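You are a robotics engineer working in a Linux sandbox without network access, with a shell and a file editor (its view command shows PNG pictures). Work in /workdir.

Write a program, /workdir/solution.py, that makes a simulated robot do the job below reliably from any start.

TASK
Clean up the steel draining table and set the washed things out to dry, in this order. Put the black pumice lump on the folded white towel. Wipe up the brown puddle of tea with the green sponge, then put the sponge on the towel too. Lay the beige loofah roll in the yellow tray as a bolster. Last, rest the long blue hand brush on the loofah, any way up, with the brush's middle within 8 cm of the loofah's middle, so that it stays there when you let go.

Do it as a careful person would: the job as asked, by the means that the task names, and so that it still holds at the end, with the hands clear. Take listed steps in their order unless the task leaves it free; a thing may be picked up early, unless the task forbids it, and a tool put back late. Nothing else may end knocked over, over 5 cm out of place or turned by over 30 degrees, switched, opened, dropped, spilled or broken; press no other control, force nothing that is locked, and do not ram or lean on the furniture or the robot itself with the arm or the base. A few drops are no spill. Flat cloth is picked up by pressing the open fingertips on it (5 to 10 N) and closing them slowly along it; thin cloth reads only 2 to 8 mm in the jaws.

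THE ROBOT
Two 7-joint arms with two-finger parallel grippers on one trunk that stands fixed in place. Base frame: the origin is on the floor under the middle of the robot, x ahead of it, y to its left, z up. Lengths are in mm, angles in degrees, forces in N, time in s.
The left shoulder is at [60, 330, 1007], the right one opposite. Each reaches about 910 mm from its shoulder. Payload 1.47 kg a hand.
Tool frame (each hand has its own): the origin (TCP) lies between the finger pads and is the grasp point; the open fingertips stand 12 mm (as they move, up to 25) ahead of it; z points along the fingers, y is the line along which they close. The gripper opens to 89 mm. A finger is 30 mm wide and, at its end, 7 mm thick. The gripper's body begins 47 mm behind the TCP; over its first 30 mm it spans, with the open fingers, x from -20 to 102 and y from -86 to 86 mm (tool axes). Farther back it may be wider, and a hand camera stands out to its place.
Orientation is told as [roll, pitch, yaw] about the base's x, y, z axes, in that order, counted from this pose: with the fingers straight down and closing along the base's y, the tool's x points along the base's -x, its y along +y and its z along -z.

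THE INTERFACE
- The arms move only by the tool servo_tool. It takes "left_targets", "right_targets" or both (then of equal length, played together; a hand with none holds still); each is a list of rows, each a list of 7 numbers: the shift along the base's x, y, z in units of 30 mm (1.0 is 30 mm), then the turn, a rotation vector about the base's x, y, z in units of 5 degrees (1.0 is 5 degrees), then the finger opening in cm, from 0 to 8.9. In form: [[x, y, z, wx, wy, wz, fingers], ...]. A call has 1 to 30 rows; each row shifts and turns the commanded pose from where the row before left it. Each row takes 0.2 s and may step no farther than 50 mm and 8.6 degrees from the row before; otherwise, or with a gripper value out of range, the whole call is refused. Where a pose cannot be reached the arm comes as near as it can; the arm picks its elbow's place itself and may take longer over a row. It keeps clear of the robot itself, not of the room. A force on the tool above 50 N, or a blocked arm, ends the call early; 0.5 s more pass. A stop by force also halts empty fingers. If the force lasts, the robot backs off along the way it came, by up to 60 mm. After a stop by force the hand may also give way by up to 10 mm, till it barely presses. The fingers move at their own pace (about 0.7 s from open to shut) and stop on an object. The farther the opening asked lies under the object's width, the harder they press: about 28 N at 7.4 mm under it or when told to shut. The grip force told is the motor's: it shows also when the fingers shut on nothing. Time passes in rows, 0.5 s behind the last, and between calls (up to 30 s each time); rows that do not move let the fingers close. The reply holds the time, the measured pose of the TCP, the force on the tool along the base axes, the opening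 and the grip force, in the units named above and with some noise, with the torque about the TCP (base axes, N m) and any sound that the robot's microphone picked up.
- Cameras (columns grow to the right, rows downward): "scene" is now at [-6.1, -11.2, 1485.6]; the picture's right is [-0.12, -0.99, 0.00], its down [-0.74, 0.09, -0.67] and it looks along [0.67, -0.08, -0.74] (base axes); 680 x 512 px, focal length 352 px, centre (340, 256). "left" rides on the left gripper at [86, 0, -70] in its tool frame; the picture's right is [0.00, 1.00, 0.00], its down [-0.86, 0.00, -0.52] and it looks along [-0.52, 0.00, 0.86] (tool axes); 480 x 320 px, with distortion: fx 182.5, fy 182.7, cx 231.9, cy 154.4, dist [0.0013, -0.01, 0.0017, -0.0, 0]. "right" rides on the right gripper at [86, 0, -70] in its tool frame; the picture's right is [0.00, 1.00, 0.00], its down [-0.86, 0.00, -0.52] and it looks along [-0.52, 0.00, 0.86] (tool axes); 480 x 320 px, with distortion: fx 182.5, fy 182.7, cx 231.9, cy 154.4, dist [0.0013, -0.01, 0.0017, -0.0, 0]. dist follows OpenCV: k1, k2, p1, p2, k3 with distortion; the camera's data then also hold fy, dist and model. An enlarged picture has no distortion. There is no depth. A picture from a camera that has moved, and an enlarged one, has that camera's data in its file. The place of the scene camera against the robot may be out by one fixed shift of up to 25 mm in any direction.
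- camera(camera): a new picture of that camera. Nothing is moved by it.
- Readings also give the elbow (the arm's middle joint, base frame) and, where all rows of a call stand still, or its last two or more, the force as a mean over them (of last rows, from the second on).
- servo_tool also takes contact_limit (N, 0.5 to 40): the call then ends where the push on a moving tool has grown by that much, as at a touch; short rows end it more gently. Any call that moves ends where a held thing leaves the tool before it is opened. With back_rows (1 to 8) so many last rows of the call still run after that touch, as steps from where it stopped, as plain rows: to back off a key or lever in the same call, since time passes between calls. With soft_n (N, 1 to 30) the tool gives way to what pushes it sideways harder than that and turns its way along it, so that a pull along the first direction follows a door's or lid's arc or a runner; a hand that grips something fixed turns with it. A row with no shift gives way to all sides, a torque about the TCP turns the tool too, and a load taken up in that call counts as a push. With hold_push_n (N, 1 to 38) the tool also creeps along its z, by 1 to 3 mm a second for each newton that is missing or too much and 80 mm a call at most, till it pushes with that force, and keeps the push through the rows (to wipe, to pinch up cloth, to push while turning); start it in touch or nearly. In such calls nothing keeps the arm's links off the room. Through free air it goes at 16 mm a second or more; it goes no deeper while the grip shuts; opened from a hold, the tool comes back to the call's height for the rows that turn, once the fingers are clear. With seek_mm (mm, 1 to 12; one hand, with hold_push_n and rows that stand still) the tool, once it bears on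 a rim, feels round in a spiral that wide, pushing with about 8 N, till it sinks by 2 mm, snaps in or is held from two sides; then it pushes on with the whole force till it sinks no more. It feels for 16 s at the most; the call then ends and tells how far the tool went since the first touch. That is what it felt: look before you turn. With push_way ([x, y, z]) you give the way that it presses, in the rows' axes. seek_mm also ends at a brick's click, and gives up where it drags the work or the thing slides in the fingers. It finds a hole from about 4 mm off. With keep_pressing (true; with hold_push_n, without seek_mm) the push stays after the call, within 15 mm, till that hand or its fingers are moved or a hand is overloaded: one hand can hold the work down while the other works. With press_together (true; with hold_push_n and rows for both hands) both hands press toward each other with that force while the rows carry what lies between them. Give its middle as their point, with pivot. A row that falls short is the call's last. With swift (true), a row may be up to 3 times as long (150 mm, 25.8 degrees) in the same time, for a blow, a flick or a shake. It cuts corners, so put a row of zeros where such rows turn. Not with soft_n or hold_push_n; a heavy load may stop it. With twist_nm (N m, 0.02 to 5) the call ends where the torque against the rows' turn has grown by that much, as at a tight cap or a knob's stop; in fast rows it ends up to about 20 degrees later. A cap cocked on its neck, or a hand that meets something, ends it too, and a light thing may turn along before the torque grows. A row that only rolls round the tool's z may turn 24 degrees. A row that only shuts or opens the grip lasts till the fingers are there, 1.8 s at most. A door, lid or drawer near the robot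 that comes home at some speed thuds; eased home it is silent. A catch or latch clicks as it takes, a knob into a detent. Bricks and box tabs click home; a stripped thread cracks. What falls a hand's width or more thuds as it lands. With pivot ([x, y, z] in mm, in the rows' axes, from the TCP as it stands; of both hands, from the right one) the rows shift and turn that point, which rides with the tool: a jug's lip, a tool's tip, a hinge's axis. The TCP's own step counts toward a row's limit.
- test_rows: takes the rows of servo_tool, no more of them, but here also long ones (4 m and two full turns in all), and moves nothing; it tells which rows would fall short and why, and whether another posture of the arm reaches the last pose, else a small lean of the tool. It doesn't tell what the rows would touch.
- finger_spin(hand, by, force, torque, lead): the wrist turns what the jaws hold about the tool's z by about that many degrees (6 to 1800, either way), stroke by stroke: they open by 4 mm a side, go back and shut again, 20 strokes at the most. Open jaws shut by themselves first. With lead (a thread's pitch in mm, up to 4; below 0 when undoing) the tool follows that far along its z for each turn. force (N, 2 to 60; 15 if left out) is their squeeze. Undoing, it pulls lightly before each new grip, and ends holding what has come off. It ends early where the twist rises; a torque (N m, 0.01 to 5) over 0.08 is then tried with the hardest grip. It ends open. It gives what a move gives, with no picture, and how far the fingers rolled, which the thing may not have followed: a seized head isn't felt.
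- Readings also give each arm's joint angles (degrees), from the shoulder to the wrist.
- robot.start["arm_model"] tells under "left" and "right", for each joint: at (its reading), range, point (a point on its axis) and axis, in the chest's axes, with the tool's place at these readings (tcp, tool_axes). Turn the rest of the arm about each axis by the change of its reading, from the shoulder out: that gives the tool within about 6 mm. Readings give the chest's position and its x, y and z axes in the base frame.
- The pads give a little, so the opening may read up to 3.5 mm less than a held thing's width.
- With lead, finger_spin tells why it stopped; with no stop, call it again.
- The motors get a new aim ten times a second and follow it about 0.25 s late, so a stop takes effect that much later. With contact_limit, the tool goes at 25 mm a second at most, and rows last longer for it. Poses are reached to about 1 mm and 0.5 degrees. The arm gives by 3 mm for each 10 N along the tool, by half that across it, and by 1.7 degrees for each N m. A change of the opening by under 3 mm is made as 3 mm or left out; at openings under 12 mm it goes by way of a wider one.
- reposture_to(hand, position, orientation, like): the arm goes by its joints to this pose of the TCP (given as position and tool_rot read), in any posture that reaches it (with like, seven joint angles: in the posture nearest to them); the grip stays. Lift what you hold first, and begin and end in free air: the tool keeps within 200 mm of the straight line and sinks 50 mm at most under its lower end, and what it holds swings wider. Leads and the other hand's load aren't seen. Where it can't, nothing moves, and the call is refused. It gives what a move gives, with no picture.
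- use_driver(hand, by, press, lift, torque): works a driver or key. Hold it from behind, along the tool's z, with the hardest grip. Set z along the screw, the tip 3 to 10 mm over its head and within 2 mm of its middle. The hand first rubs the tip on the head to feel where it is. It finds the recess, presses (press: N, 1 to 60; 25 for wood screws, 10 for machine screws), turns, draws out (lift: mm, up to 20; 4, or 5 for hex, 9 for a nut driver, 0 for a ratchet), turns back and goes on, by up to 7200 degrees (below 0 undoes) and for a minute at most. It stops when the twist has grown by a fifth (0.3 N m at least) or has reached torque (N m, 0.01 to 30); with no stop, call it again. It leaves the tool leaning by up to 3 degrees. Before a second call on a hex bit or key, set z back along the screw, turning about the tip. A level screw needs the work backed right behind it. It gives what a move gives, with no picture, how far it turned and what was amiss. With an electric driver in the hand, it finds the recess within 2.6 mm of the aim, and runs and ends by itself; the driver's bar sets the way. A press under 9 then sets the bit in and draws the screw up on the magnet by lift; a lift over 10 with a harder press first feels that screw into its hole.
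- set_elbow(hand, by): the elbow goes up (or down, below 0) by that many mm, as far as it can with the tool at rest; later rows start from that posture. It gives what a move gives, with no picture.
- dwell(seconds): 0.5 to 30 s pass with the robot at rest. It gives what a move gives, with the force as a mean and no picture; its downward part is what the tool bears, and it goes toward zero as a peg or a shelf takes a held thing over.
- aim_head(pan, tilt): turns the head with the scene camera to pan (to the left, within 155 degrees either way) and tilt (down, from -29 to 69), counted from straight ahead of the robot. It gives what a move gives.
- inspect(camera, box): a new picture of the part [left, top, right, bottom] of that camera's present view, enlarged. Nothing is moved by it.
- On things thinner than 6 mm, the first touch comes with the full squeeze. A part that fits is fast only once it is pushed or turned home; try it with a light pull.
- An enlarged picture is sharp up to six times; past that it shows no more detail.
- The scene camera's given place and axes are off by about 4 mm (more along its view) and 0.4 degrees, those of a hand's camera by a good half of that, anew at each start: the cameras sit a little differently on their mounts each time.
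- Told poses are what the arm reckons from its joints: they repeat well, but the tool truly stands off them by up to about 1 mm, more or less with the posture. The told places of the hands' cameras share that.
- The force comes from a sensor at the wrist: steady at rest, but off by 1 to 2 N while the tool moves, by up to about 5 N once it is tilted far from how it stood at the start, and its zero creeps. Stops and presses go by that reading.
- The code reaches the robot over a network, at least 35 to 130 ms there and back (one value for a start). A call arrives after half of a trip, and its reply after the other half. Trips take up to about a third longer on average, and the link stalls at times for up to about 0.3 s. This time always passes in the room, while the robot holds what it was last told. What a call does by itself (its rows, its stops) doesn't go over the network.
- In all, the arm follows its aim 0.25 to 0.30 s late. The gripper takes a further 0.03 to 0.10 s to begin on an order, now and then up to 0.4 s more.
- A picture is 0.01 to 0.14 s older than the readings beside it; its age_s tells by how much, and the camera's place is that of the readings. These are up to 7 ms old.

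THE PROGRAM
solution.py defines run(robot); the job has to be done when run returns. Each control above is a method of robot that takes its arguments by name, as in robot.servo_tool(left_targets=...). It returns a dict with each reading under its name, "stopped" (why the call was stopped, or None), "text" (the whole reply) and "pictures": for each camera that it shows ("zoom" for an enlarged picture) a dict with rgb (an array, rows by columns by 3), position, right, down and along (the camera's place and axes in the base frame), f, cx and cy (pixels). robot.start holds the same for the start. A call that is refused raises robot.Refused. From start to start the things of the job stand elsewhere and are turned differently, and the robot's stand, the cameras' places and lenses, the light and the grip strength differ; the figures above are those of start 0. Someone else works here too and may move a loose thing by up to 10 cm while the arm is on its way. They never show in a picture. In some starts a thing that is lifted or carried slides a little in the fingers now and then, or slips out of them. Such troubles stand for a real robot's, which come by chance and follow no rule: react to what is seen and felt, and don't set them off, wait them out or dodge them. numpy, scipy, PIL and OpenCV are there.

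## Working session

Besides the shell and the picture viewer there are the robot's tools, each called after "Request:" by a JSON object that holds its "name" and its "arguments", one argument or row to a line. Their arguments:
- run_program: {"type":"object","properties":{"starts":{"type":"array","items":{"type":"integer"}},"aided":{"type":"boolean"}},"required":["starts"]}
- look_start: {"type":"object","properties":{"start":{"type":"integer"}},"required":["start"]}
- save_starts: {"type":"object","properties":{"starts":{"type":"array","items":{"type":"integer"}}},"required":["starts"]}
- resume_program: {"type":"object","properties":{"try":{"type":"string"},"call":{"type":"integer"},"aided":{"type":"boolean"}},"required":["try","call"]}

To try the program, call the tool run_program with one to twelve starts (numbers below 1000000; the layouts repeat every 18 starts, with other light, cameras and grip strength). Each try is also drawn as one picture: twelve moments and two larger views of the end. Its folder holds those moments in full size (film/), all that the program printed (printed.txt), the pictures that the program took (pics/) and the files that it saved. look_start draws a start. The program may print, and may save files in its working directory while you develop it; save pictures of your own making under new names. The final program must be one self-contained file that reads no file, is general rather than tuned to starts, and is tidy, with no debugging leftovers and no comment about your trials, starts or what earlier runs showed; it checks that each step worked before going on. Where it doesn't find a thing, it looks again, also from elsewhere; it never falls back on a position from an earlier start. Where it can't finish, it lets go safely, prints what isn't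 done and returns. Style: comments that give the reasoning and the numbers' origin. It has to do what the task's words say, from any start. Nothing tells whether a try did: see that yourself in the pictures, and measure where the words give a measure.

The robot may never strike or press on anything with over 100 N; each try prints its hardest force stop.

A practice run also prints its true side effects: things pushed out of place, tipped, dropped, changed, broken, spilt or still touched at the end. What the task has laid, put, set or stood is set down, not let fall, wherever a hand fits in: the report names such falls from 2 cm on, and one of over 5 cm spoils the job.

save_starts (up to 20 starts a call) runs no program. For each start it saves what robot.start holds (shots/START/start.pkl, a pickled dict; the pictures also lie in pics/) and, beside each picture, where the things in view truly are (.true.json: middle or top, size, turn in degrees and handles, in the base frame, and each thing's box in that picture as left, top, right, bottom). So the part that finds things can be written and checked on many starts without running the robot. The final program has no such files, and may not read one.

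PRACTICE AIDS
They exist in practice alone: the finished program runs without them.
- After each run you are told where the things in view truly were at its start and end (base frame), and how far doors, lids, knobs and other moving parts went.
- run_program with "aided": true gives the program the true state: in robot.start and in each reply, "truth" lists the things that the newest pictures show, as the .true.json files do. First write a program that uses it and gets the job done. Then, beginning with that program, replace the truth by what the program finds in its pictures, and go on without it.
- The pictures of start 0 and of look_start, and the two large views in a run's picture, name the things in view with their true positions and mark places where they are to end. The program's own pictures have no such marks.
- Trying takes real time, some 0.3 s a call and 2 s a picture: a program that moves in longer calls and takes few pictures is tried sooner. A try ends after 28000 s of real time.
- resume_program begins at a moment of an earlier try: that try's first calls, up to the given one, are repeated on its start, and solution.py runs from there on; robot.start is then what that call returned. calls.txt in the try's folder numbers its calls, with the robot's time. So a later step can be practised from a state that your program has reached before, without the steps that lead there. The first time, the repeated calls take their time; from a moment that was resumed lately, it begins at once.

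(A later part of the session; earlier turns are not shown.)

View /workdir/v/a.png

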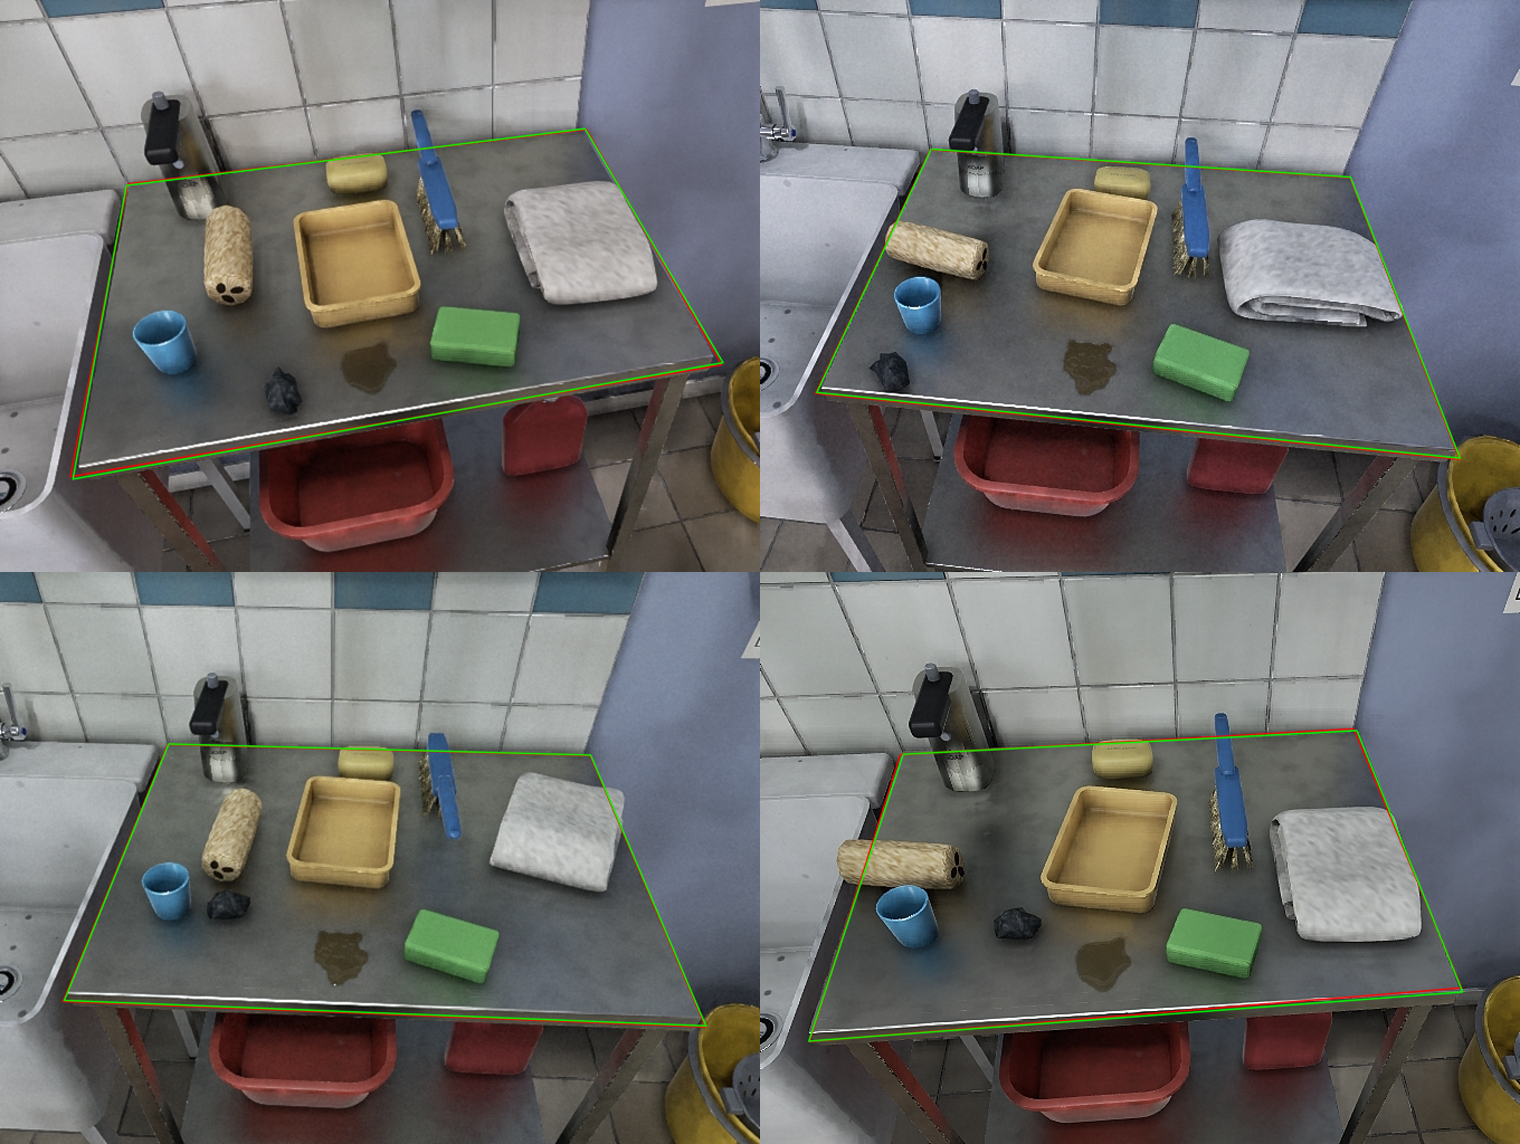

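```bash
cd /workdir && ls && wc -l src/* && cat build.sh && cat src/d_world.py
```

```text
build.sh
dev
mont.py
pics
runs
shots
solution.py
src
start0
util.py
v
  102 src/a_geometry.py
  137 src/b_models.py
  296 src/c_vision.py
  163 src/d_world.py
  464 src/e_plan.py
   31 src/f_goals.py
  106 src/g_body.py
  510 src/h_job.py
 1809 total
#!/bin/sh
cd /workdir
if [ "$1" = final ]; then cat src/*.py > solution.py; else cat src/*.py dev/z_dev.py > solution.py; fi
python3 -m py_compile solution.py && wc -l solution.py; rm -rf __pycache__


def turn_between(name, a, b):
    """The angle between two poses of a thing, apart from turns that leave its look the same."""
    return min(apart(a, frame(yaw=yaw) @ b)[1] for yaw in range(0, 360, SHAPES[name].period))


class World:
    """Where the table, the things and the tea are believed to be."""

    def __init__(self, table):
        self.table = table
        self.poses = {}
        self.fresh = set()               # the things that the latest look confirmed
        self.exact = set()               # the things whose poses were measured from close by
        self.wet = np.zeros((0, 3))      # points of the puddle

    def on_table(self, points, margin=0.0):
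        return (np.abs(local(self.table, points)[..., :2]) < TABLE / 2 - margin).all()

    def over(self, name, points, margin=0.0):
        """Whether points lie within the footprint of the towel, the tray or the loofah."""
        half = np.abs(SHAPES[name].painted[0]).max(0)[:2]
        return name in self.poses and (np.abs(local(self.poses[name], points)[..., :2]) < half - margin).all()

    def near_tea(self, points, margin):
        return (np.linalg.norm(self.wet[::7, None, :2] - points[:, :2], axis=-1) < margin).any()

    def floor(self, point, name=None):
        """The height of what a thing would lie on at a point, or None off the table."""
        if name == "brush" and self.over("tray", point, -10):      # it is longer than the tray
            return LEVEL["loofah" if self.over("loofah", point, -10) else "rim"]
        for bearer in ("towel", "tray"):
            if name not in ("towel", "tray", "dispenser") and self.over(bearer, point, 10):
                return LEVEL[bearer]
        return TOP if self.on_table(point, -15) else None

    def lose(self, name):
        self.poses.pop(name, None)
        self.fresh.discard(name)
        self.exact.discard(name)

    def assume(self, name, pose):
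        """Take a pose from the hand that holds the thing."""
        self.lose(name)
        self.poses[name] = pose

    def stance_of(self, name):
        return max(SHAPES[name].stances, key=lambda lying: lying[2, :3] @ self.poses[name][2, :3])

    def update(self, views, held=None):
        self.fresh = set()
        for name in SHAPES:
            usable = [view for view in views if view.from_head or name not in HEAD_ONLY]
            if name != held and usable:
                self.locate(name, usable)

    def locate(self, name, views):
        """Follow a thing from where it was, and search the whole table for it too: it may have been moved."""
        fitter, floor = Fitter(name, views, self.poses), partial(self.floor, name=name)
        best = fitter.search(floor)
        there = fitter.judge(self.poses[name]) if name in self.poses else None
        if there:
            followed = fitter.refine(there.pose)
            if best is None or fitter.merit(best.pose, floor) < 1.08 * fitter.merit(followed.pose, floor):
                best = followed
            if not self.outweighs(best, there):
                best = there
        if best and name in ("sponge", "loofah", "brush"):
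            best = self.propped_up(fitter, best)
        if not best or best.fit < 0.45 or best.seen < 0.4:
            if there and there.seen > 0.5 and there.fit < -0.3 and name not in BYSTANDERS:
                self.lose(name)
            return

        # A hand's camera within 330 mm is good to 3 mm; a view from afar overrules that only plainly.
        pose = self.facing_the_room(best.pose) if name == "dispenser" else best.pose
        close = [share > 0.7 and np.linalg.norm(pose[:3, 3] - view.position) < 330
                 for view, (_, _, share) in zip(views, fitter.sums(pose))]
        if any(close):
            pose = fitter.refine(pose, trust=np.where(close, 1, 0.2)).pose
            self.exact.add(name)
        elif name in self.exact and self.much_the_same(name, best._replace(pose=pose), views[0]):
            pose = there.pose
        else:
            self.exact.discard(name)
        self.poses[name] = pose
        self.fresh.add(name)

    def much_the_same(self, name, sighting, view):
        """The head's camera may be 14 mm out, or 25 on what is small and dark or half hidden. It cannot tell
        a thing's height at all, so places are compared at the same height on its line of sight."""
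        known = self.poses[name]
        place = view.unproject(view.project(sighting.pose[None, :3, 3]), known[2, 3])[0]
        return np.linalg.norm(place - known[:3, 3]) < (25 if name == "pumice" or sighting.seen < 0.8 else 14) \
            and (name in ("pumice", "cup") or turn_between(name, sighting.pose, known) < 10)

    @staticmethod
    def outweighs(new, old):
        """The less is seen of a thing's old place, the more it takes to show that it has left: a hidden
        thing's mirror image in the steel would draw it away. Nobody moves a thing by over 100 mm."""
        if old.seen > 0.8:
            return new.fit > old.fit + 0.03
        if old.seen > 0.4:
            return new.fit > max(old.fit + 0.2, 0.6) and new.seen > 0.4
        return new.fit > 0.7 and new.seen > 0.7 and apart(new.pose, old.pose)[0] < 130

    def propped_up(self, fitter, flat):
        """A thing that has been dropped may lean on another, and the brush rocks on the loofah by a few
        degrees. It takes two views to tell. A slight tilt anywhere else is an error of the fit."""
        def in_two_views(sighting):
            return np.count_nonzero(fitter.sums(sighting.pose)[:, 2] > 0.4) >= 2

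        if flat.fit > 0.7 or not in_two_views(flat):
            return flat
        free = fitter.refine(flat.pose, FREEDOMS, step=16)
        rocks = fitter.name == "brush" and self.over("tray", flat.pose[:3, 3], -10)
        plainly = free.fit > flat.fit + 0.15 and (rocks or not nearly(free.pose, flat.pose, 12, 10))
        return free if plainly and in_two_views(free) and underside(fitter.name, free.pose) > TOP - 10 else flat

    def facing_the_room(self, pose):
        """The spout looks the same from both ends; the dispenser's body is at the end by the wall."""
        if pose[:3, 0] @ self.table[:3, 0] > 0:
            return pose
        return pose @ frame(SPOUT.middle * (2, 2, 0), 180)

    def tea(self, view):
        """The patches of tea in a view, plainest first, and the part of the table that the view shows.
        Both are points on the table top, 2 mm apart."""
        steps = [np.arange(-size / 2 + 8, size / 2 - 8, 2.0) for size in TABLE]
        grid = carried(self.table, np.stack(np.meshgrid(*steps, [0.0], indexing="ij"), -1)[:, :, 0])
        covered = view.mask([points for name, pose in self.poses.items()
                             for points in covering(name, pose)], grow=4) > 0
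        layers = np.dstack([view.chroma[..., 0] - view.chroma[..., 1], view.light, view.clear & ~covered])
        plan = cv2.remap(layers.astype(np.float32), view.project(grid).astype(np.float32), None, cv2.INTER_LINEAR)
        warmth, light, bare = cv2.GaussianBlur(plan[..., 0], (0, 0), 0.7), plan[..., 1], plan[..., 2] > 0.99

        # An opening with a 100 mm disc takes a puddle away and leaves the tint of the steel round it.
        disc, square = cv2.getStructuringElement(cv2.MORPH_ELLIPSE, (51, 51)), np.ones((7, 7), np.uint8)
        rise = warmth - cv2.morphologyEx(np.where(bare, warmth, 0.7).astype(np.float32), cv2.MORPH_OPEN, disc)
        patches = []
        for level in (0.09, 0.13, 0.18, 0.24):
            _, labels, stats, _ = cv2.connectedComponentsWithStats(((rise > level) & bare).astype(np.uint8))
            for label in np.flatnonzero(stats[1:, cv2.CC_STAT_AREA] >= 6) + 1:
                # The steel mirrors the yellow things in the same brown, but softly and no darker than
                # itself. Within 6 mm of its edge, tea makes it darker by about 0.33 (as a logarithm).
                patch = (labels == label).astype(np.uint8)
                outside, inside = cv2.dilate(patch, square) > patch, cv2.erode(patch, square) < patch
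                step = np.median(light[outside]) - np.median(light[inside])
                if 0.15 < step < 0.55:
                    patches.append((step ** 2 * inside.sum(), patch > 0))
        taken, found = np.zeros_like(bare), []
        for _, patch in sorted(patches, key=lambda entry: -entry[0]):
            if not taken[patch].any():
                taken |= patch
                found.append(grid[patch])
        return found, grid[bare]

    def recheck_tea(self, view):
        """What is left of the puddle or has been smeared from it. A part that is hidden is still wet."""
        patches, bare = self.tea(view)
        hidden = cKDTree(bare).query(self.wet)[0] > 3
        self.wet = np.vstack([self.wet[hidden], *(patch for patch in patches if self.near_tea(patch, 30))])
```

```bash
cd /workdir && cat src/h_job.py
```

```text
# ---------------------------------------------------------------------------------------------------
# The job
# ---------------------------------------------------------------------------------------------------

class Failure(Exception):
    """The job cannot be finished."""


def resting_pose(hand, table_yaw):
    """Beside the table's front corner, where the arm hides nothing from the head."""
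    side = 1 if hand == "left" else -1
    return frame(SHOULDER[hand], table_yaw) @ looking((280, side * 120, 90), side * 20)


class Worker:
    """Looks at things, carries them about and keeps track of what is where."""

    def __init__(self, robot):
        self.body = Body(robot)
        self.world = self.overview = None
        self.held = self.hold = None     # the name of the thing in hand, and how it is held
        self.laid = {}                   # what each thing was set down on, unless it fell
        self.ridge = None                # the loofah's exact pose, until anything touches it
        self.refused = []                # hands and poses that did not work

    # ----- Looking -----

    def survey(self):
        """Find the table and what is on it, and correct the head's camera by those of the hands."""
        body = self.body
        pan, tilt = body.state["head pan, tilt"]
        body.swing({hand: body.line(hand, resting_pose(hand, 0)) for hand in HANDS})
        for turn in (0, -35, 35, -70, 70):
            if turn:
                body.state = body.robot.aim_head(pan=pan + turn, tilt=tilt)
            self.overview = body.view("scene")
            table, score = find_table(self.overview)
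            if score > 0.9:      # four plain edges score 1.2 or more, four hidden ones 0.7
                break
        else:
            raise Failure("the table was not found")
        if abs(bearing(table[:3, 0])) > 10:
            body.swing({hand: body.line(hand, resting_pose(hand, bearing(table[:3, 0]))) for hand in HANDS})
            self.overview = body.view("scene")
            table, _ = find_table(self.overview)

        self.world = World(table)
        head = self.view("scene")
        self.world.update([head])
        self.travel({"left": self.viewpoint("left", 170), "right": self.viewpoint("right", -190)})
        views = [self.view(hand) for hand in HANDS]
        pairs = []
        for view, name in product(views, ("sponge", "cup", "tray", "loofah", "brush")):
            if name in self.world.poses:
                seen = Fitter(name, [view], self.world.poses).refine(self.world.poses[name], step=16)
                if seen.fit > 0.6 and seen.seen > 0.7:
                    pairs.append((self.world.poses[name][:3, 3], seen.pose[:3, 3]))
        if len(pairs) >= 3:
            middle = head.project(table[None, :3, 3])
            body.head_shift = camera_shift(head.position, pairs)
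            head.position += body.head_shift
            self.world = World(frame(head.unproject(middle, TOP)[0], bearing(table[:3, 0])))
        for view in (head, *views):
            view.set_table(self.world.table)
        self.world.update([head, *views])

    def viewpoint(self, hand, y, x=-50):
        """A pose from which a hand's camera sees a third of the table, 300 mm from the shelf's front."""
        return into_reach(hand, self.world.table @ looking((x, y, 240), 0, 15), 320, 620)

    def view(self, camera, around=None):
        """The head's picture is enlarged to the table and what stands on it, or to some points."""
        box = None
        if camera == "scene":
            if around is None:
                around = carried(self.world.table, np.r_[ROOM[0].skin * (1.1, 1.15, 0), [(200, 0, 190)]])
            pixels = self.overview.project(around)
            box = np.clip([pixels.min(0), pixels.max(0)], 0, self.overview.size).astype(int).ravel().tolist()
        view = self.body.view(camera, box)
        view.set_table(self.world.table)
        return view

    def look(self, *hands):
        """Bring the world up to date. A hand that leans far over sees the blue walls, not the table."""
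        views = [self.view("scene")] + [self.view(hand) for hand in hands if lean(self.body.tool(hand)) < 60]
        if self.held:
            self.track_held(views)
            for view in views:
                view.hide(covering(self.held, self.world.poses[self.held]))
        self.world.update(views, self.held)
        return views

    def track_held(self, views):
        """A thing can slide between the pads only in their plane: two shifts and a turn. Only the brush
        needs watching; the others are set down by touch, with room to spare all round."""
        tool, grip = self.body.tool(self.hold.hand), self.hold.grip
        pose = tool @ inverse(grip.tool)
        if self.held == "brush":
            # At the TCP: x runs along the brush, y from pad to pad and z out of the hand.
            roll = bearing(np.cross(grip.tool[:3, 2], (1, 0, 0))[1:])
            pads = pose @ frame(grip.tool[:3, 3], roll=roll)

            def slid(x, z, pitch):
                return pads @ frame((x, 0, z), pitch=pitch) @ inverse(pads) @ pose

            fitter = Fitter(self.held, views, {})
            area = partial(fitter.area, weights=fitter.weights(pose))
            turned = max((slid(0, z, pitch) for z, pitch in product((0, 10), range(-36, 37, 6))), key=area)
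            seen = max((fitter.refine(start, ("x", "z", "pitch"), price=12, roll=roll) for start in (pose, turned)),
                       key=lambda sighting: area(sighting.pose))
            # This far above the table the head's camera may be 10 mm out, and twice that along a thing that
            # points away from it. A slide has to explain a sixth more of the brush than such an error does.
            doubt = 12 if len(views) > 1 else 22
            unslid = max(area(slid(*error))
                         for error in product(np.linspace(-doubt, doubt, 7), range(-10, 11, 2), (-2, 0, 2)))
            if seen.fit > 0.5 and seen.seen > 0.5 and area(seen.pose) > unslid + 800:
                slide = inverse(pads) @ seen.pose @ inverse(pose) @ pads
                x, z = slide[0, 3], max(slide[2, 3], -grip.slid)       # nothing slides up into the hand
                pose, grip = slid(x * (abs(x) > doubt), z, bearing(slide[0, ::2])), grip._replace(slid=grip.slid + z)
        self.world.assume(self.held, pose)
        self.hold = Hold(self.hold.hand, grip._replace(tool=inverse(pose) @ tool))

    def look_round(self):
        """Look from one place after another, for as long as the caller goes on. What is in hand stays
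        over the table meanwhile, and the other hand out of its way."""
        movers = [self.hold.hand] if self.held else HANDS
        self.rest(*([other(self.hold.hand)] if self.held else HANDS))
        yield self.look()
        for hand, y, x in (("left", 60, -80), ("right", -200, -50), ("left", 270, -50), ("right", -20, 20)):
            if hand in movers:
                self.rest(other(hand))
                self.travel({hand: self.viewpoint(hand, y, x)})
                yield self.look(hand)

    def find(self, *names):
        """Make sure of where some things are. One that stays hidden is taken to be where it last was."""
        missing = set(names) - set(self.world.poses if self.held else self.world.fresh)
        for _ in self.look_round() if missing else ():
            missing -= self.world.fresh
            if not missing:
                break
        for name in names:
            if name not in self.world.poses:
                raise Failure(f"the {name} cannot be found")

    def examine(self, name):
        """Look at a thing from close by, with empty hands. Two views from opposite sides tell its height
        and tilt, and cancel the pull of its shadow on the outline."""
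        hand, tools = self.planner(None).vantage(self.world.poses[name])
        if not tools:
            raise Mishap(f"the {name} cannot be looked at closely")
        self.rest(other(hand))
        views = [self.view("scene")]
        for tool in tools:
            self.travel({hand: tool})
            views.append(self.view(hand))
        self.world.update(views)

    # ----- Moving -----

    def planner(self, name):
        return Planner(self.world, name, self.refused)

    def refuse(self, hand, tool, problem):
        self.refused.append((hand, tool))
        raise Mishap(problem)

    def check(self, stopped=None):
        """After any move: whether the thing is still in hand, and whether the move came to its end."""
        if self.held and not self.body.gripping(self.hold.hand):
            name, (hand, grip) = self.held, self.hold
            self.held = self.hold = self.ridge = None
            self.world.lose(name)
            self.body.fingers(hand, min(grip.width + 10, OPEN))
            self.draw_back(hand)
            raise Mishap(f"the {name} slipped out of the {hand} hand")
        if stopped:
            raise Mishap(stopped)

    def travel(self, goals):
        """Take hands to poses in free air, round whatever is in the way."""
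        body, paths = self.body, {}
        for hand, goal in goals.items():
            load = np.zeros((0, 4))
            solids = [(body.tool(other(hand)), box) for box in hand_boxes(body.width(other(hand)))]
            if self.held and hand == self.hold.hand:
                load = placed(inverse(self.hold.grip.tool), thing_balls(self.held))
            elif self.held:
                pose = body.tool(self.hold.hand) @ inverse(self.hold.grip.tool)
                solids += [(pose, box) for box in SHAPES[self.held].solid]
            paths[hand] = self.planner(self.held).path(hand, body.tool(hand), goal, body.twist(hand),
                                                       max(body.opening[hand], body.width(hand)), load, solids)
            if paths[hand] is None:
                self.refuse(hand, goal, f"the {hand} hand has no clear path")
        self.check(body.swing(paths))

    def approach(self, hand, goal, purpose):
        """Take one hand exactly to a pose in free air; purpose is the pose that it is to go on to."""
        body = self.body
        if body.folded_over(hand):       # that costs 150 mm of reach
            clear = shifted(self.viewpoint(hand, SHOULDER[hand][1] / 3, -200), 60 * UP)
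            self.travel({hand: clear})
            self.check(body.unfold(hand, clear))
        try:
            self.travel({hand: goal})
        except Mishap:
            self.refused.append((hand, purpose))
            raise
        if 2 < apart(body.tool(hand), goal)[0] < 25:     # a load may have kept the hand from it
            self.check(body.slide(hand, goal))
        if not nearly(body.tool(hand), goal, 8, 4):
            self.refuse(hand, purpose, f"the {hand} arm fell short")

    def rest(self, *hands):
        goals = {hand: resting_pose(hand, bearing(self.world.table[:3, 0])) for hand in hands}
        goals = {hand: goal for hand, goal in goals.items() if apart(self.body.tool(hand), goal)[0] > 40}
        if goals:
            self.travel(goals)

    def draw_back(self, hand):
        self.body.slide(hand, into_reach(hand, backed(self.body.tool(hand), STAND_OFF), 260, 645), step=15)

    def close_on(self, hold, tool):
        """Bring open fingers round a thing, feeling for anything in their way, and shut them."""
        body, (hand, grip) = self.body, hold
        stopped = body.slide(hand, backed(tool, 55)) or body.slide(hand, tool, step=6, contact_limit=6)
        if apart(body.tool(hand), tool)[0] > 6:
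            problem = stopped or f"the {hand} arm fell short"
        else:
            opening, before = body.opening[hand], body.tool(hand)
            body.fingers(hand, grip.squeeze)
            # Pads that bear on a slope, or on the wrong part, push the hand away or stay too far apart.
            if body.gripping(hand) and body.width(hand) < grip.width + 8 and nearly(body.tool(hand), before, 6, 4):
                return
            problem = f"the {hand} hand got no proper hold"
            body.fingers(hand, opening)
        self.draw_back(hand)
        self.refuse(hand, tool, problem)

    def take(self, name, hold):
        """Pick a thing up, unless it turns out to have moved: that calls for a new plan."""
        body, (hand, grip), planned = self.body, hold, self.world.poses[name]
        self.rest(other(hand))
        body.opening[hand] = OPEN
        self.approach(hand, into_reach(hand, backed(planned @ grip.tool, STAND_OFF + 10)), planned @ grip.tool)
        self.look(hand)
        if name not in self.world.fresh:
            self.refuse(hand, planned @ grip.tool, f"the {name} is not to be seen where it was")
        pose = self.world.poses[name]
        cost, opening = self.planner(name).taking(hold)
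        if cost == NEVER or not nearly(pose, planned, 20, 25):
            return
        body.fingers(hand, opening)
        self.laid.pop(name, None)
        self.close_on(hold, pose @ grip.tool)
        self.held, self.hold = name, hold
        self.check(body.slide(hand, into_reach(hand, shifted(body.tool(hand), 50 * UP), 260, 645), step=12))

    def hand_over(self, meeting, taker):
        """Pass the thing to the other hand, unless it turns out to have slid too far for the grip chosen."""
        body, giver = self.body, self.hold.hand
        self.rest(taker.hand)
        self.approach(giver, meeting @ self.hold.grip.tool, meeting @ self.hold.grip.tool)
        body.opening[taker.hand] = min(taker.grip.width + 33, OPEN)
        self.approach(taker.hand, backed(meeting @ taker.grip.tool, STAND_OFF), meeting @ taker.grip.tool)
        self.look()
        pose = self.world.poses[self.held]
        if sharing(self.hold.grip, taker.grip) == NEVER or not nearly(pose, meeting, 30, 20):
            return
        self.close_on(taker, pose @ taker.grip.tool)
        body.fingers(giver, min(self.hold.grip.width + 33, OPEN))
        self.hold = taker
        self.draw_back(giver)
        self.check()
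        self.rest(giver)

    def touch_down(self, tool):
        """Lower what is in hand until something bears it. The wrist's reading wavers by up to 2 N in motion.
        A thing that has slid down in the fingers touches early; the tray's rim would be 36 mm early."""
        body, hand = self.body, self.hold.hand
        stopped = body.slide(hand, shifted(tool, 14 * UP), step=5, contact_limit=4) \
            or body.slide(hand, shifted(tool, -16 * UP), step=2, contact_limit=2.5)
        self.check()
        if not stopped or body.tool(hand)[2, 3] - tool[2, 3] > 25:
            self.check(body.slide(hand, into_reach(hand, shifted(tool, HOVER * UP))))
            self.refuse(hand, tool, f"the {self.held} met {'something' if stopped else 'nothing'} on its way down")

    def let_go(self):
        hand, grip = self.hold
        self.body.fingers(hand, release_opening(grip), step=5)
        self.held = self.hold = None
        self.draw_back(hand)

    def put(self, goal):
        """Set the thing down at a goal, unless what it is to lie on turns out to have moved."""
        body, world, name, hand = self.body, self.world, self.held, self.hold.hand
        bearer = world.poses.get(goal.bearer, world.table)
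        tool = goal.pose @ self.hold.grip.tool
        self.rest(other(hand))
        self.approach(hand, into_reach(hand, shifted(tool, HOVER * UP)), tool)
        self.look(hand)
        if not nearly(world.poses.get(goal.bearer, world.table), bearer, 10, 7) \
                or self.planner(name).leaving(self.hold, goal) == NEVER:
            return
        tool = goal.pose @ self.hold.grip.tool
        self.check(body.slide(hand, shifted(tool, 42 * UP)))
        if goal.bearer == "loofah":
            self.ridge = None
        self.touch_down(tool)
        self.laid[name] = goal.bearer
        pose = shifted(goal.pose, (body.tool(hand) - tool)[:3, 3] * (1, 1, 0))
        world.assume(name, pose)
        self.let_go()
        self.look(hand)
        self.find(name)
        if name == "loofah":       # the pads have centred it across its axis; along that, the cameras know better
            self.ridge = pose @ frame(local(pose, world.poses[name][:3, 3]) * (1, 0, 0))

    def follow(self, name, route):
        """Take the next step of a route."""
        if route.cost == NEVER:
            self.refused.clear()
            if not self.held:
                self.examine(name)
            raise Mishap(f"no way was found to move the {name}")
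        if not self.held:
            self.take(name, route.hold)
        elif route.meeting is not None:
            self.hand_over(route.meeting, route.taker)
        else:
            self.put(route.goal)

    def advance(self, name, goals, via=None):
        self.follow(name, self.planner(name).route(goals, self.hold, via))

    def set_aside(self, name):
        """Take the next step towards laying a thing on a clear part of the table."""
        planner = self.planner(name)
        self.follow(name, planner.one_leg(planner.staging(), self.hold))


Step = namedtuple("Step", "words thing done work")


class Job(Worker):
    """The steps in their order, each with the test of whether it is done."""

    def __init__(self, robot):
        super().__init__(robot)
        self.wipes = 0
        self.steps = [
            Step("put the pumice on the towel", "pumice", lambda: self.lies_on("pumice", "towel"), self.pumice_to_towel),
            Step("wipe up the tea", "sponge", self.dry, self.wipe),
            Step("put the sponge on the towel", "sponge", lambda: self.lies_on("sponge", "towel"), self.sponge_to_towel),
            Step("lay the loofah in the tray", "loofah", lambda: self.lies_on("loofah", "tray"), self.loofah_to_tray),
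            Step("rest the brush on the loofah", "brush", self.brush_rests, self.brush_to_loofah)]

    def lies_on(self, name, bearer, margin=20):
        """It was set down there, and its middle is still well within the bearer's outline."""
        return self.laid.get(name) == bearer and name in self.world.poses \
            and self.world.over(bearer, self.world.poses[name][:3, 3], margin)

    def dry(self):
        return self.wipes > 0 and not len(self.world.wet)

    def brush_rests(self):
        """On the roll, its middle is 60 mm higher than the roll's; anywhere else, 10 mm at most."""
        if not self.lies_on("brush", "loofah", -10):
            return False
        offset = self.world.poses["brush"][:3, 3] - self.world.poses["loofah"][:3, 3]
        return offset[2] > 45 and np.linalg.norm(offset) < 78

    def pumice_to_towel(self):
        self.find("pumice", "towel")
        self.advance("pumice", on_towel(self.world, "pumice"))

    def sponge_to_towel(self, via=None):
        self.find("sponge", "towel")
        self.advance("sponge", on_towel(self.world, "sponge"), via)

    def loofah_to_tray(self):
        self.find("loofah", "tray")
        self.advance("loofah", in_tray(self.world))

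    def brush_to_loofah(self):
        """The brush stays on the roll only within 5 mm of its ridge. The hand that laid the roll knew its
        place to 2 mm. If it has been touched or moved since, a close look with nothing in the way is good to 3."""
        world = self.world
        self.find("brush", "tray")
        if not self.held and world.over("tray", world.poses["brush"][:3, 3], -15):
            return self.set_aside("brush")
        self.find("loofah")
        loofah = world.poses["loofah"]
        if self.ridge is not None and apart(self.ridge, loofah)[0] < 14 and turn_between("loofah", self.ridge, loofah) < 8:
            self.advance("brush", on_loofah(self.ridge))
            if self.laid.get("brush") == "loofah" and not self.brush_rests():
                self.examine("brush")
        elif self.held:
            self.set_aside("brush")
        else:
            self.laid.pop("brush", None)
            self.examine("loofah")
            self.ridge = world.poses["loofah"] if "loofah" in world.fresh else None

    def find_tea(self):
        """The puddle is the plainest patch; it covers some 4000 square mm, a stain a tenth of that at most."""
        for views in self.look_round():
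            for view in views:
                patches, _ = self.world.tea(view)
                if patches and len(patches[0]) > 100:
                    self.world.wet = patches[0]
                    return
        raise Failure("the tea cannot be found")

    def wipe(self):
        """Fetch the sponge, or wipe with it once over all that is wet and look at the result."""
        body, world = self.body, self.world
        if not self.held:
            self.find("sponge")
            return self.sponge_to_towel([frame(world.wet.mean(0), yaw) @ world.stance_of("sponge")
                                         for yaw in range(0, 360, 30)])
        hand, grip = self.hold
        self.rest(other(hand))
        self.look(hand)
        for lane in self.planner("sponge").strokes(self.hold, world.wet):
            tools = [pose @ grip.tool for pose in lane]
            self.approach(hand, shifted(tools[0], 35 * UP), tools[0])
            self.touch_down(tools[0])
            # 6 N flattens the sponge on the steel and still leaves the fingertips off it.
            self.check(body.follow({hand: tools + tools[-2::-1]}, hold_push_n=6, push_way=[0, 0, -1]))
            self.check(body.slide(hand, shifted(body.tool(hand), 40 * UP), step=15))
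        self.wipes += 1
        aside = 200 * np.sign(SHOULDER[hand][1]) * world.table[:3, 1] + 90 * UP
        self.travel({hand: into_reach(hand, shifted(body.tool(hand), aside))})
        self.look()
        world.recheck_tea(self.view("scene", world.wet.mean(0) + 110 * DIRECTIONS * (1, 1, 0)))

    def undone(self):
        return [step for step in self.steps if not step.done()]

    def due(self):
        """What five rounds of wiping have not removed will not come off, and need not hold up the rest."""
        return [step for step in self.undone() if step.work != self.wipe or self.wipes < 5]

    def next_move(self):
        """Do the next part of the first step that is due. Returns whether none is left."""
        if not self.wipes and not len(self.world.wet):
            self.find_tea()
        elif not self.due():
            self.rest(*HANDS)
            self.look()
            self.find("pumice", "sponge", "brush")
            self.rest(*HANDS)
            return not self.due()
        elif self.held in (None, self.due()[0].thing):
            self.due()[0].work()
        else:
            self.set_aside(self.held)
        return False

    def free_hand(self):
        if self.held:
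            self.set_aside(self.held)
        return not self.held

    def wind_up(self):
        """Leave the table safe: nothing in hand, and the hands clear of it. Where no clear place can be
        reached, the thing is lowered on to whatever is under it; it is never dropped."""
        setbacks = Failure, Mishap, self.body.robot.Refused
        with suppress(*setbacks):
            self.persist(self.free_hand, 6)
        with suppress(*setbacks):
            if self.held:
                tool = self.body.tool(self.hold.hand)
                if self.body.slide(self.hold.hand, shifted(tool, (TOP - tool[2, 3]) * UP), step=5, contact_limit=3):
                    self.let_go()
            if not self.held:
                self.rest(*HANDS)

    def persist(self, move, tries):
        """Make moves until one reports the end, with a fresh look after every mishap."""
        mishaps = []
        for _ in range(tries):
            try:
                if move():
                    return True
            except (Mishap, self.body.robot.Refused) as mishap:
                mishaps.append(str(mishap))
                if mishaps.count(str(mishap)) > 10:
                    raise Failure(f"again and again {mishap}") from None
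                print(f"Trying again: {mishap}.")
                self.look(*[hand for hand in HANDS if self.world.on_table(self.body.tool(hand)[:3, 3], -50)])
        return False


def run(robot):
    job = Job(robot)
    try:
        job.survey()
        if job.persist(job.next_move, 70) and not job.undone():      # some 14 moves, if nothing goes wrong
            print("All done.")
            return
        print("Giving up after too many tries.")
    except (Failure, Mishap, robot.Refused) as failure:
        print(f"Giving up: {failure}.")
    if job.world:
        job.wind_up()
    print(f"Not done: {'; '.join(step.words for step in job.undone()) or 'the last check'}.")
```

```bash
cd /workdir && cat src/a_geometry.py src/b_models.py
```

```text
"""Clear the steel draining table and set the washed things out to dry.

The pumice goes on the towel, the sponge wipes up the tea and follows it, the loofah goes into the
tray and the brush on to the loofah.

Seeing: each thing is a few rounded boxes of one colour, whose outline is fitted to the pictures of
the head and the hands. Moving: the same boxes are the obstacles among which grips and paths are
chosen. Every grip and every set-down is preceded by a fresh look and followed by a check.

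Lengths are in mm, angles in degrees, forces in N. A pose is a 4 x 4 matrix in the base frame.
"""
from collections import namedtuple
from contextlib import suppress
from functools import lru_cache, partial
from itertools import product

import cv2
import numpy as np
from scipy.spatial import cKDTree
from scipy.spatial.transform import Rotation

# ---------------------------------------------------------------------------------------------------
# Geometry
# ---------------------------------------------------------------------------------------------------

UP = np.array([0.0, 0.0, 1.0])


def wrap(angle, period=360.0):
    return (angle + period / 2) % period - period / 2


def frame(position=(0, 0, 0), yaw=0.0, pitch=0.0, roll=0.0):
    pose = np.eye(4)
    pose[:3, :3] = Rotation.from_euler("xyz", [roll, pitch, yaw], degrees=True).as_matrix()
    pose[:3, 3] = position
    return pose


def shifted(pose, by):
    pose = pose.copy()
    pose[:3, 3] += by
    return pose


def inverse(pose):
    return np.linalg.inv(pose)


def carried(pose, points):
    """Points of a pose's own frame in the base frame; a stack of poses gives a stack of results."""
    return np.asarray(points) @ np.swapaxes(pose[..., :3, :3], -1, -2) + pose[..., None, :3, 3]


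def local(pose, point):
    return (point - pose[:3, 3]) @ pose[:3, :3]


def bearing(vector):
    return np.degrees(np.arctan2(vector[1], vector[0]))


def apart(a, b):
    """The distance and the angle between two poses."""
    cosine = (np.trace(a[:3, :3].T @ b[:3, :3]) - 1) / 2
    return np.linalg.norm(a[:3, 3] - b[:3, 3]), np.degrees(np.arccos(np.clip(cosine, -1, 1)))


def nearly(a, b, distance, angle):
    return np.less(apart(a, b), (distance, angle)).all()


# Directions spread evenly over a sphere (Fibonacci lattice).
_K = np.arange(160) + 0.5
_Z = 1 - _K / 80
DIRECTIONS = np.c_[np.sqrt(1 - _Z ** 2) * np.cos(2.39996 * _K), np.sqrt(1 - _Z ** 2) * np.sin(2.39996 * _K), _Z]


class Box:
    """A box given by its three ranges. Its corners are rounded by one radius or by one for each axis."""

    def __init__(self, x, y, z, corner=0.0):
        low, high = np.sort(np.array([x, y, z], float)).T
        self.middle, self.half = (low + high) / 2, (high - low) / 2
        radii = np.minimum(corner, self.half)
        self.radius = radii.min()
        bulge = DIRECTIONS * (radii > 0)
        bulge /= np.maximum(np.linalg.norm(bulge, axis=1, keepdims=True), 1e-9)
        self.skin = np.unique(self.middle + np.sign(DIRECTIONS) * (self.half - radii) + radii * bulge, axis=0)

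    def balls(self):
        """Rows of x, y, z and radius: balls that fill the box, near enough for a 4 mm wall not to pass."""
        core = self.half - self.radius
        axes = [np.linspace(-c, c, int(np.ceil(2 * c / (8 + 1.2 * self.radius))) + 1) for c in core]
        points = self.middle + np.array(list(product(*axes)))
        return np.c_[points, np.full(len(points), self.radius)]


def span(size):
    return -size / 2, size / 2


# ---------------------------------------------------------------------------------------------------
# The things, the furniture and the robot. Sizes are measured; each frame lies in its thing's middle.
# ---------------------------------------------------------------------------------------------------

TOP = 860.0                      # height of the table top
LEVEL = {"table": TOP, "towel": TOP + 54, "tray": TOP + 4, "rim": TOP + 40, "loofah": TOP + 65}   # to lie on
TABLE = np.array([560.0, 760.0])  # its depth and width; its frame has x towards the wall and z = 0 on it

# Ranges of hue (0 yellow, 90 red, -40 green, -135 blue), saturation and brightness, as View measures
# them. The lower limits of brightness keep out the dim mirror images in the steel.
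Colour = namedtuple("Colour", "hue saturation brightness")
GREEN = Colour((-70, -20), (0.36, 2), (0.15, 9))
BLUE = Colour((-155, -124), (0.33, 2), (0.15, 9))
CYAN = Colour((-126, -95), (0.33, 2), (0.05, 9))
YELLOW = Colour((17, 40), (0.32, 2), (0.25, 9))
LEMON = Colour((0, 17), (0.3, 2), (0.5, 9))
BEIGE = Colour((14, 40), (0.15, 0.36), (0.7, 9))
STRAW = Colour((5, 32), (0.12, 0.38), (0.3, 9))
BROWN = Colour((10, 40), (0.17, 0.7), (0.3, 9))
BLACK = Colour((-215, -55), (-1, 0.3), (0.001, 0.85))    # bluish, unlike the shadows between the things
SOOT = Colour((-999, 999), (-1, 0.3), (0.001, 0.7))
WHITE = Colour((-999, 999), (-1, 0.12), (1.4, 9))

# painted: the convex parts that show the colour, as points. solid: the boxes to keep clear of.
# stances: the ways it can lie, as its pose over a point of the surface.
# period: the turn about the vertical after which it looks the same.
Shape = namedtuple("Shape", "colour painted solid stances period")


def hull(*boxes):
    return np.vstack([box.skin for box in boxes])


def stance(height, roll=0.0, pitch=0.0):
    return frame(height * UP, 0, pitch, roll)


def plain(colour, box, other_stances=()):
    return Shape(colour, [box.skin], [box], [stance(box.half[2]), *other_stances], 180)


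# The brush has its head towards +x and its bristles towards -z.
BRUSH_BLUE = [hull(Box((-20, 105), span(34), (7, 22), (6, 6, 4)), Box((-20, 141), span(27), (7, 22), (6, 6, 4))),
              hull(Box((-8, 8), span(22), (11, 28), 6), Box((-139, -110), span(19.5), (20, 36), 7))]
BRUSH_BLOCK = Box((-20, 142), span(36), (8, 24), 4)
BRUSH_HANDLE = Box((-142, 8), span(22), (15, 37), 8)
BRISTLES = Box((-16, 140), span(44), (-39, 8), 6)
STRAY_BRISTLES = Box((-26, 150), span(58), (-41, -10), 5)     # they hide things but are in nobody's way
TRAY_WALLS = [Box((s * 96, s * 101), span(142), span(40)) for s in (1, -1)] + \
             [Box(span(202), (s * 66, s * 71), span(40)) for s in (1, -1)]
LOOFAH_ENDS = [Box((s * 70, s * 75), span(59), span(59), (0, 30, 30)) for s in (1, -1)]
SPOUT = Box((-80, 40), span(38), (58, 78), 6)
LUMP = np.array([(-7, 7, 17), (0, -11, 12), (11, 0, 13), (-31, 1, 4), (23, 1, -1), (13, -15, -4), (-32, 0, -8),
                 (-27, -9, -9), (-8, -16, -9), (16, -14, -9), (24, -2, -9), (19, 19, -8), (-23, 17, -9),
                 (17, -3, -14)], float)       # the corners of the pumice

# In the order in which they are looked for: a thing found explains pixels that would mislead later.
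SHAPES = {
    "sponge": plain(GREEN, Box(span(100), span(66), span(32), 3), other_stances=[stance(33, 90)]),
    "cup": Shape(CYAN, [hull(Box(span(59), span(59), (25, 28), (30, 30, 0)),
                             Box(span(46), span(46), span(55), (23, 23, 0)))],
                 [Box(span(60), span(60), span(55), 10)], [stance(27.5)], 15),
    "brush": Shape(BLUE, BRUSH_BLUE, [BRUSH_BLOCK, BRUSH_HANDLE, BRISTLES],
                   [stance(39), stance(30, 180, 2.6), stance(18, 90), stance(18, -90)], 360),
    "tray": Shape(YELLOW, [hull(Box(span(207), span(147), (16, 20), (18, 18, 0)),
                                Box(span(192), span(132), span(40), (14, 14, 0)))],
                  TRAY_WALLS + [Box(span(200), span(140), (-20, -16))], [stance(20)], 180),
    "soap": plain(LEMON, Box(span(92), span(57), span(36), 14)),
    "dispenser": Shape(SOOT, [SPOUT.skin], [SPOUT, Box((-25, 82), span(78), span(156), 15),
                                             Box((12, 38), span(26), (78, 100), 8)], [stance(78)], 180),
    "towel": Shape(WHITE, [Box(span(230), span(166), (-27, 26), (28, 12, 26)).skin],
                   [Box(span(238), span(176), (-27, 32), 15)], [stance(27)], 180),
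    "loofah": Shape(BEIGE, [Box(span(150), span(59), span(59), (8, 30, 30)).skin],
                    [Box(span(151), span(61), span(61), 22)], [stance(30.5)], 180),
    "pumice": Shape(BLACK, [LUMP], [Box((-32, 25), (-17, 20), (-14, 17), 12)], [stance(14)], 360),
}
# Seen from close above, the steel glares as white as the towel, and the robot's own dark chest looks
# like the spout. These two are taken from the head's pictures alone.
HEAD_ONLY = ("towel", "dispenser")
BYSTANDERS = ("cup", "soap", "dispenser")       # they have no part in the job

# What stands round the table, in the table's frame.
ROOM = [
    Box(span(TABLE[0]), span(TABLE[1]), (-100, 0)),    # the top itself
    Box((285, 400), span(3000), (-900, 1500)),         # the wall behind it
    Box((120, 290), (-330, 1200), (425, 900)),         # the shelf on that wall
    Box((-300, 290), (385, 1100), (-300, 45)),         # the sink
    Box((0, 290), (560, 760), (0, 420)),               # its tap
    Box((-1000, 290), (-1000, -640), (-900, 1500)),    # the drying rack and the wall on the right
]

HANDS = ("left", "right")
SHOULDER = {"left": np.array([60.0, 330.0, 1007.0]), "right": np.array([60.0, -330.0, 1007.0])}
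FLIP = frame(pitch=180)          # the tool's axes at the orientation [0, 0, 0]
OPEN = 89.0
CAMERA = frame((86, 0, -70), pitch=-31)       # a hand's camera in the tool frame; it looks along its z


def fingertip(opening):
    """How far the tips stand ahead of the TCP: they swing forward as they close."""
    return np.interp(opening, [40, 60, 70, OPEN], [24, 21, 18, 12])


def hand_boxes(opening):
    """The hand in the tool frame: both fingers (three boxes each), then the body, camera and flange."""
    inner, tip = opening / 2, fingertip(opening)
    boxes = []
    for s in (1, -1):
        boxes += [Box(span(30), (s * inner, s * (inner + 7)), (tip - 22, tip), 3),
                  Box(span(30), (s * inner, s * (inner + 15)), (tip - 55, tip - 20), 6),
                  Box(span(26), (s * 25, s * (inner + 42)), (-90, tip - 55), 12)]
    return boxes + [Box(span(44), span(104), (-110, -47), 15), Box((-52, 42), span(104), (-150, -80), 25),
                    Box((70, 106), span(36), (-98, -58), 10), Box((35, 85), span(20), (-145, -90), 10),
                    Box(span(100), span(100), (-300, -140), 50)]


def before_own_camera(opening):
    """What a hand's camera sees of the hand: the fingers and the front edge of the body."""
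    return hand_boxes(opening)[:6] + [Box((0, 38), span(104), (-70, -47))]


def arm_solids(model, angles, chest):
    """The arm's links as capsules, from the robot's own model of its joints."""
    moved, points, axes = chest, [], []
    for point, axis, at, angle in zip(model["point"], model["axis"], model["at"], angles):
        points.append(carried(moved, [point])[0])
        axes.append(moved[:3, :3] @ axis)
        turn = np.eye(4)
        turn[:3, :3] = Rotation.from_rotvec(np.multiply(axis, angle - at), degrees=True).as_matrix()
        moved = moved @ shifted(turn, point - turn[:3, :3] @ point)
    forearm = points[4] + axes[4] * ((points[3] - points[4]) @ axes[4])     # it leaves the elbow sideways
    wrist = points[6] + axes[6] * ((points[4] - points[6]) @ axes[6])
    chain = [points[1] - 200 * UP, points[1], points[2], points[3], forearm, points[4], wrist]
    return [np.r_[a + radius * DIRECTIONS, b + radius * DIRECTIONS]
            for a, b, radius in zip(chain, chain[1:], (85, 85, 80, 75, 72, 62))]
```

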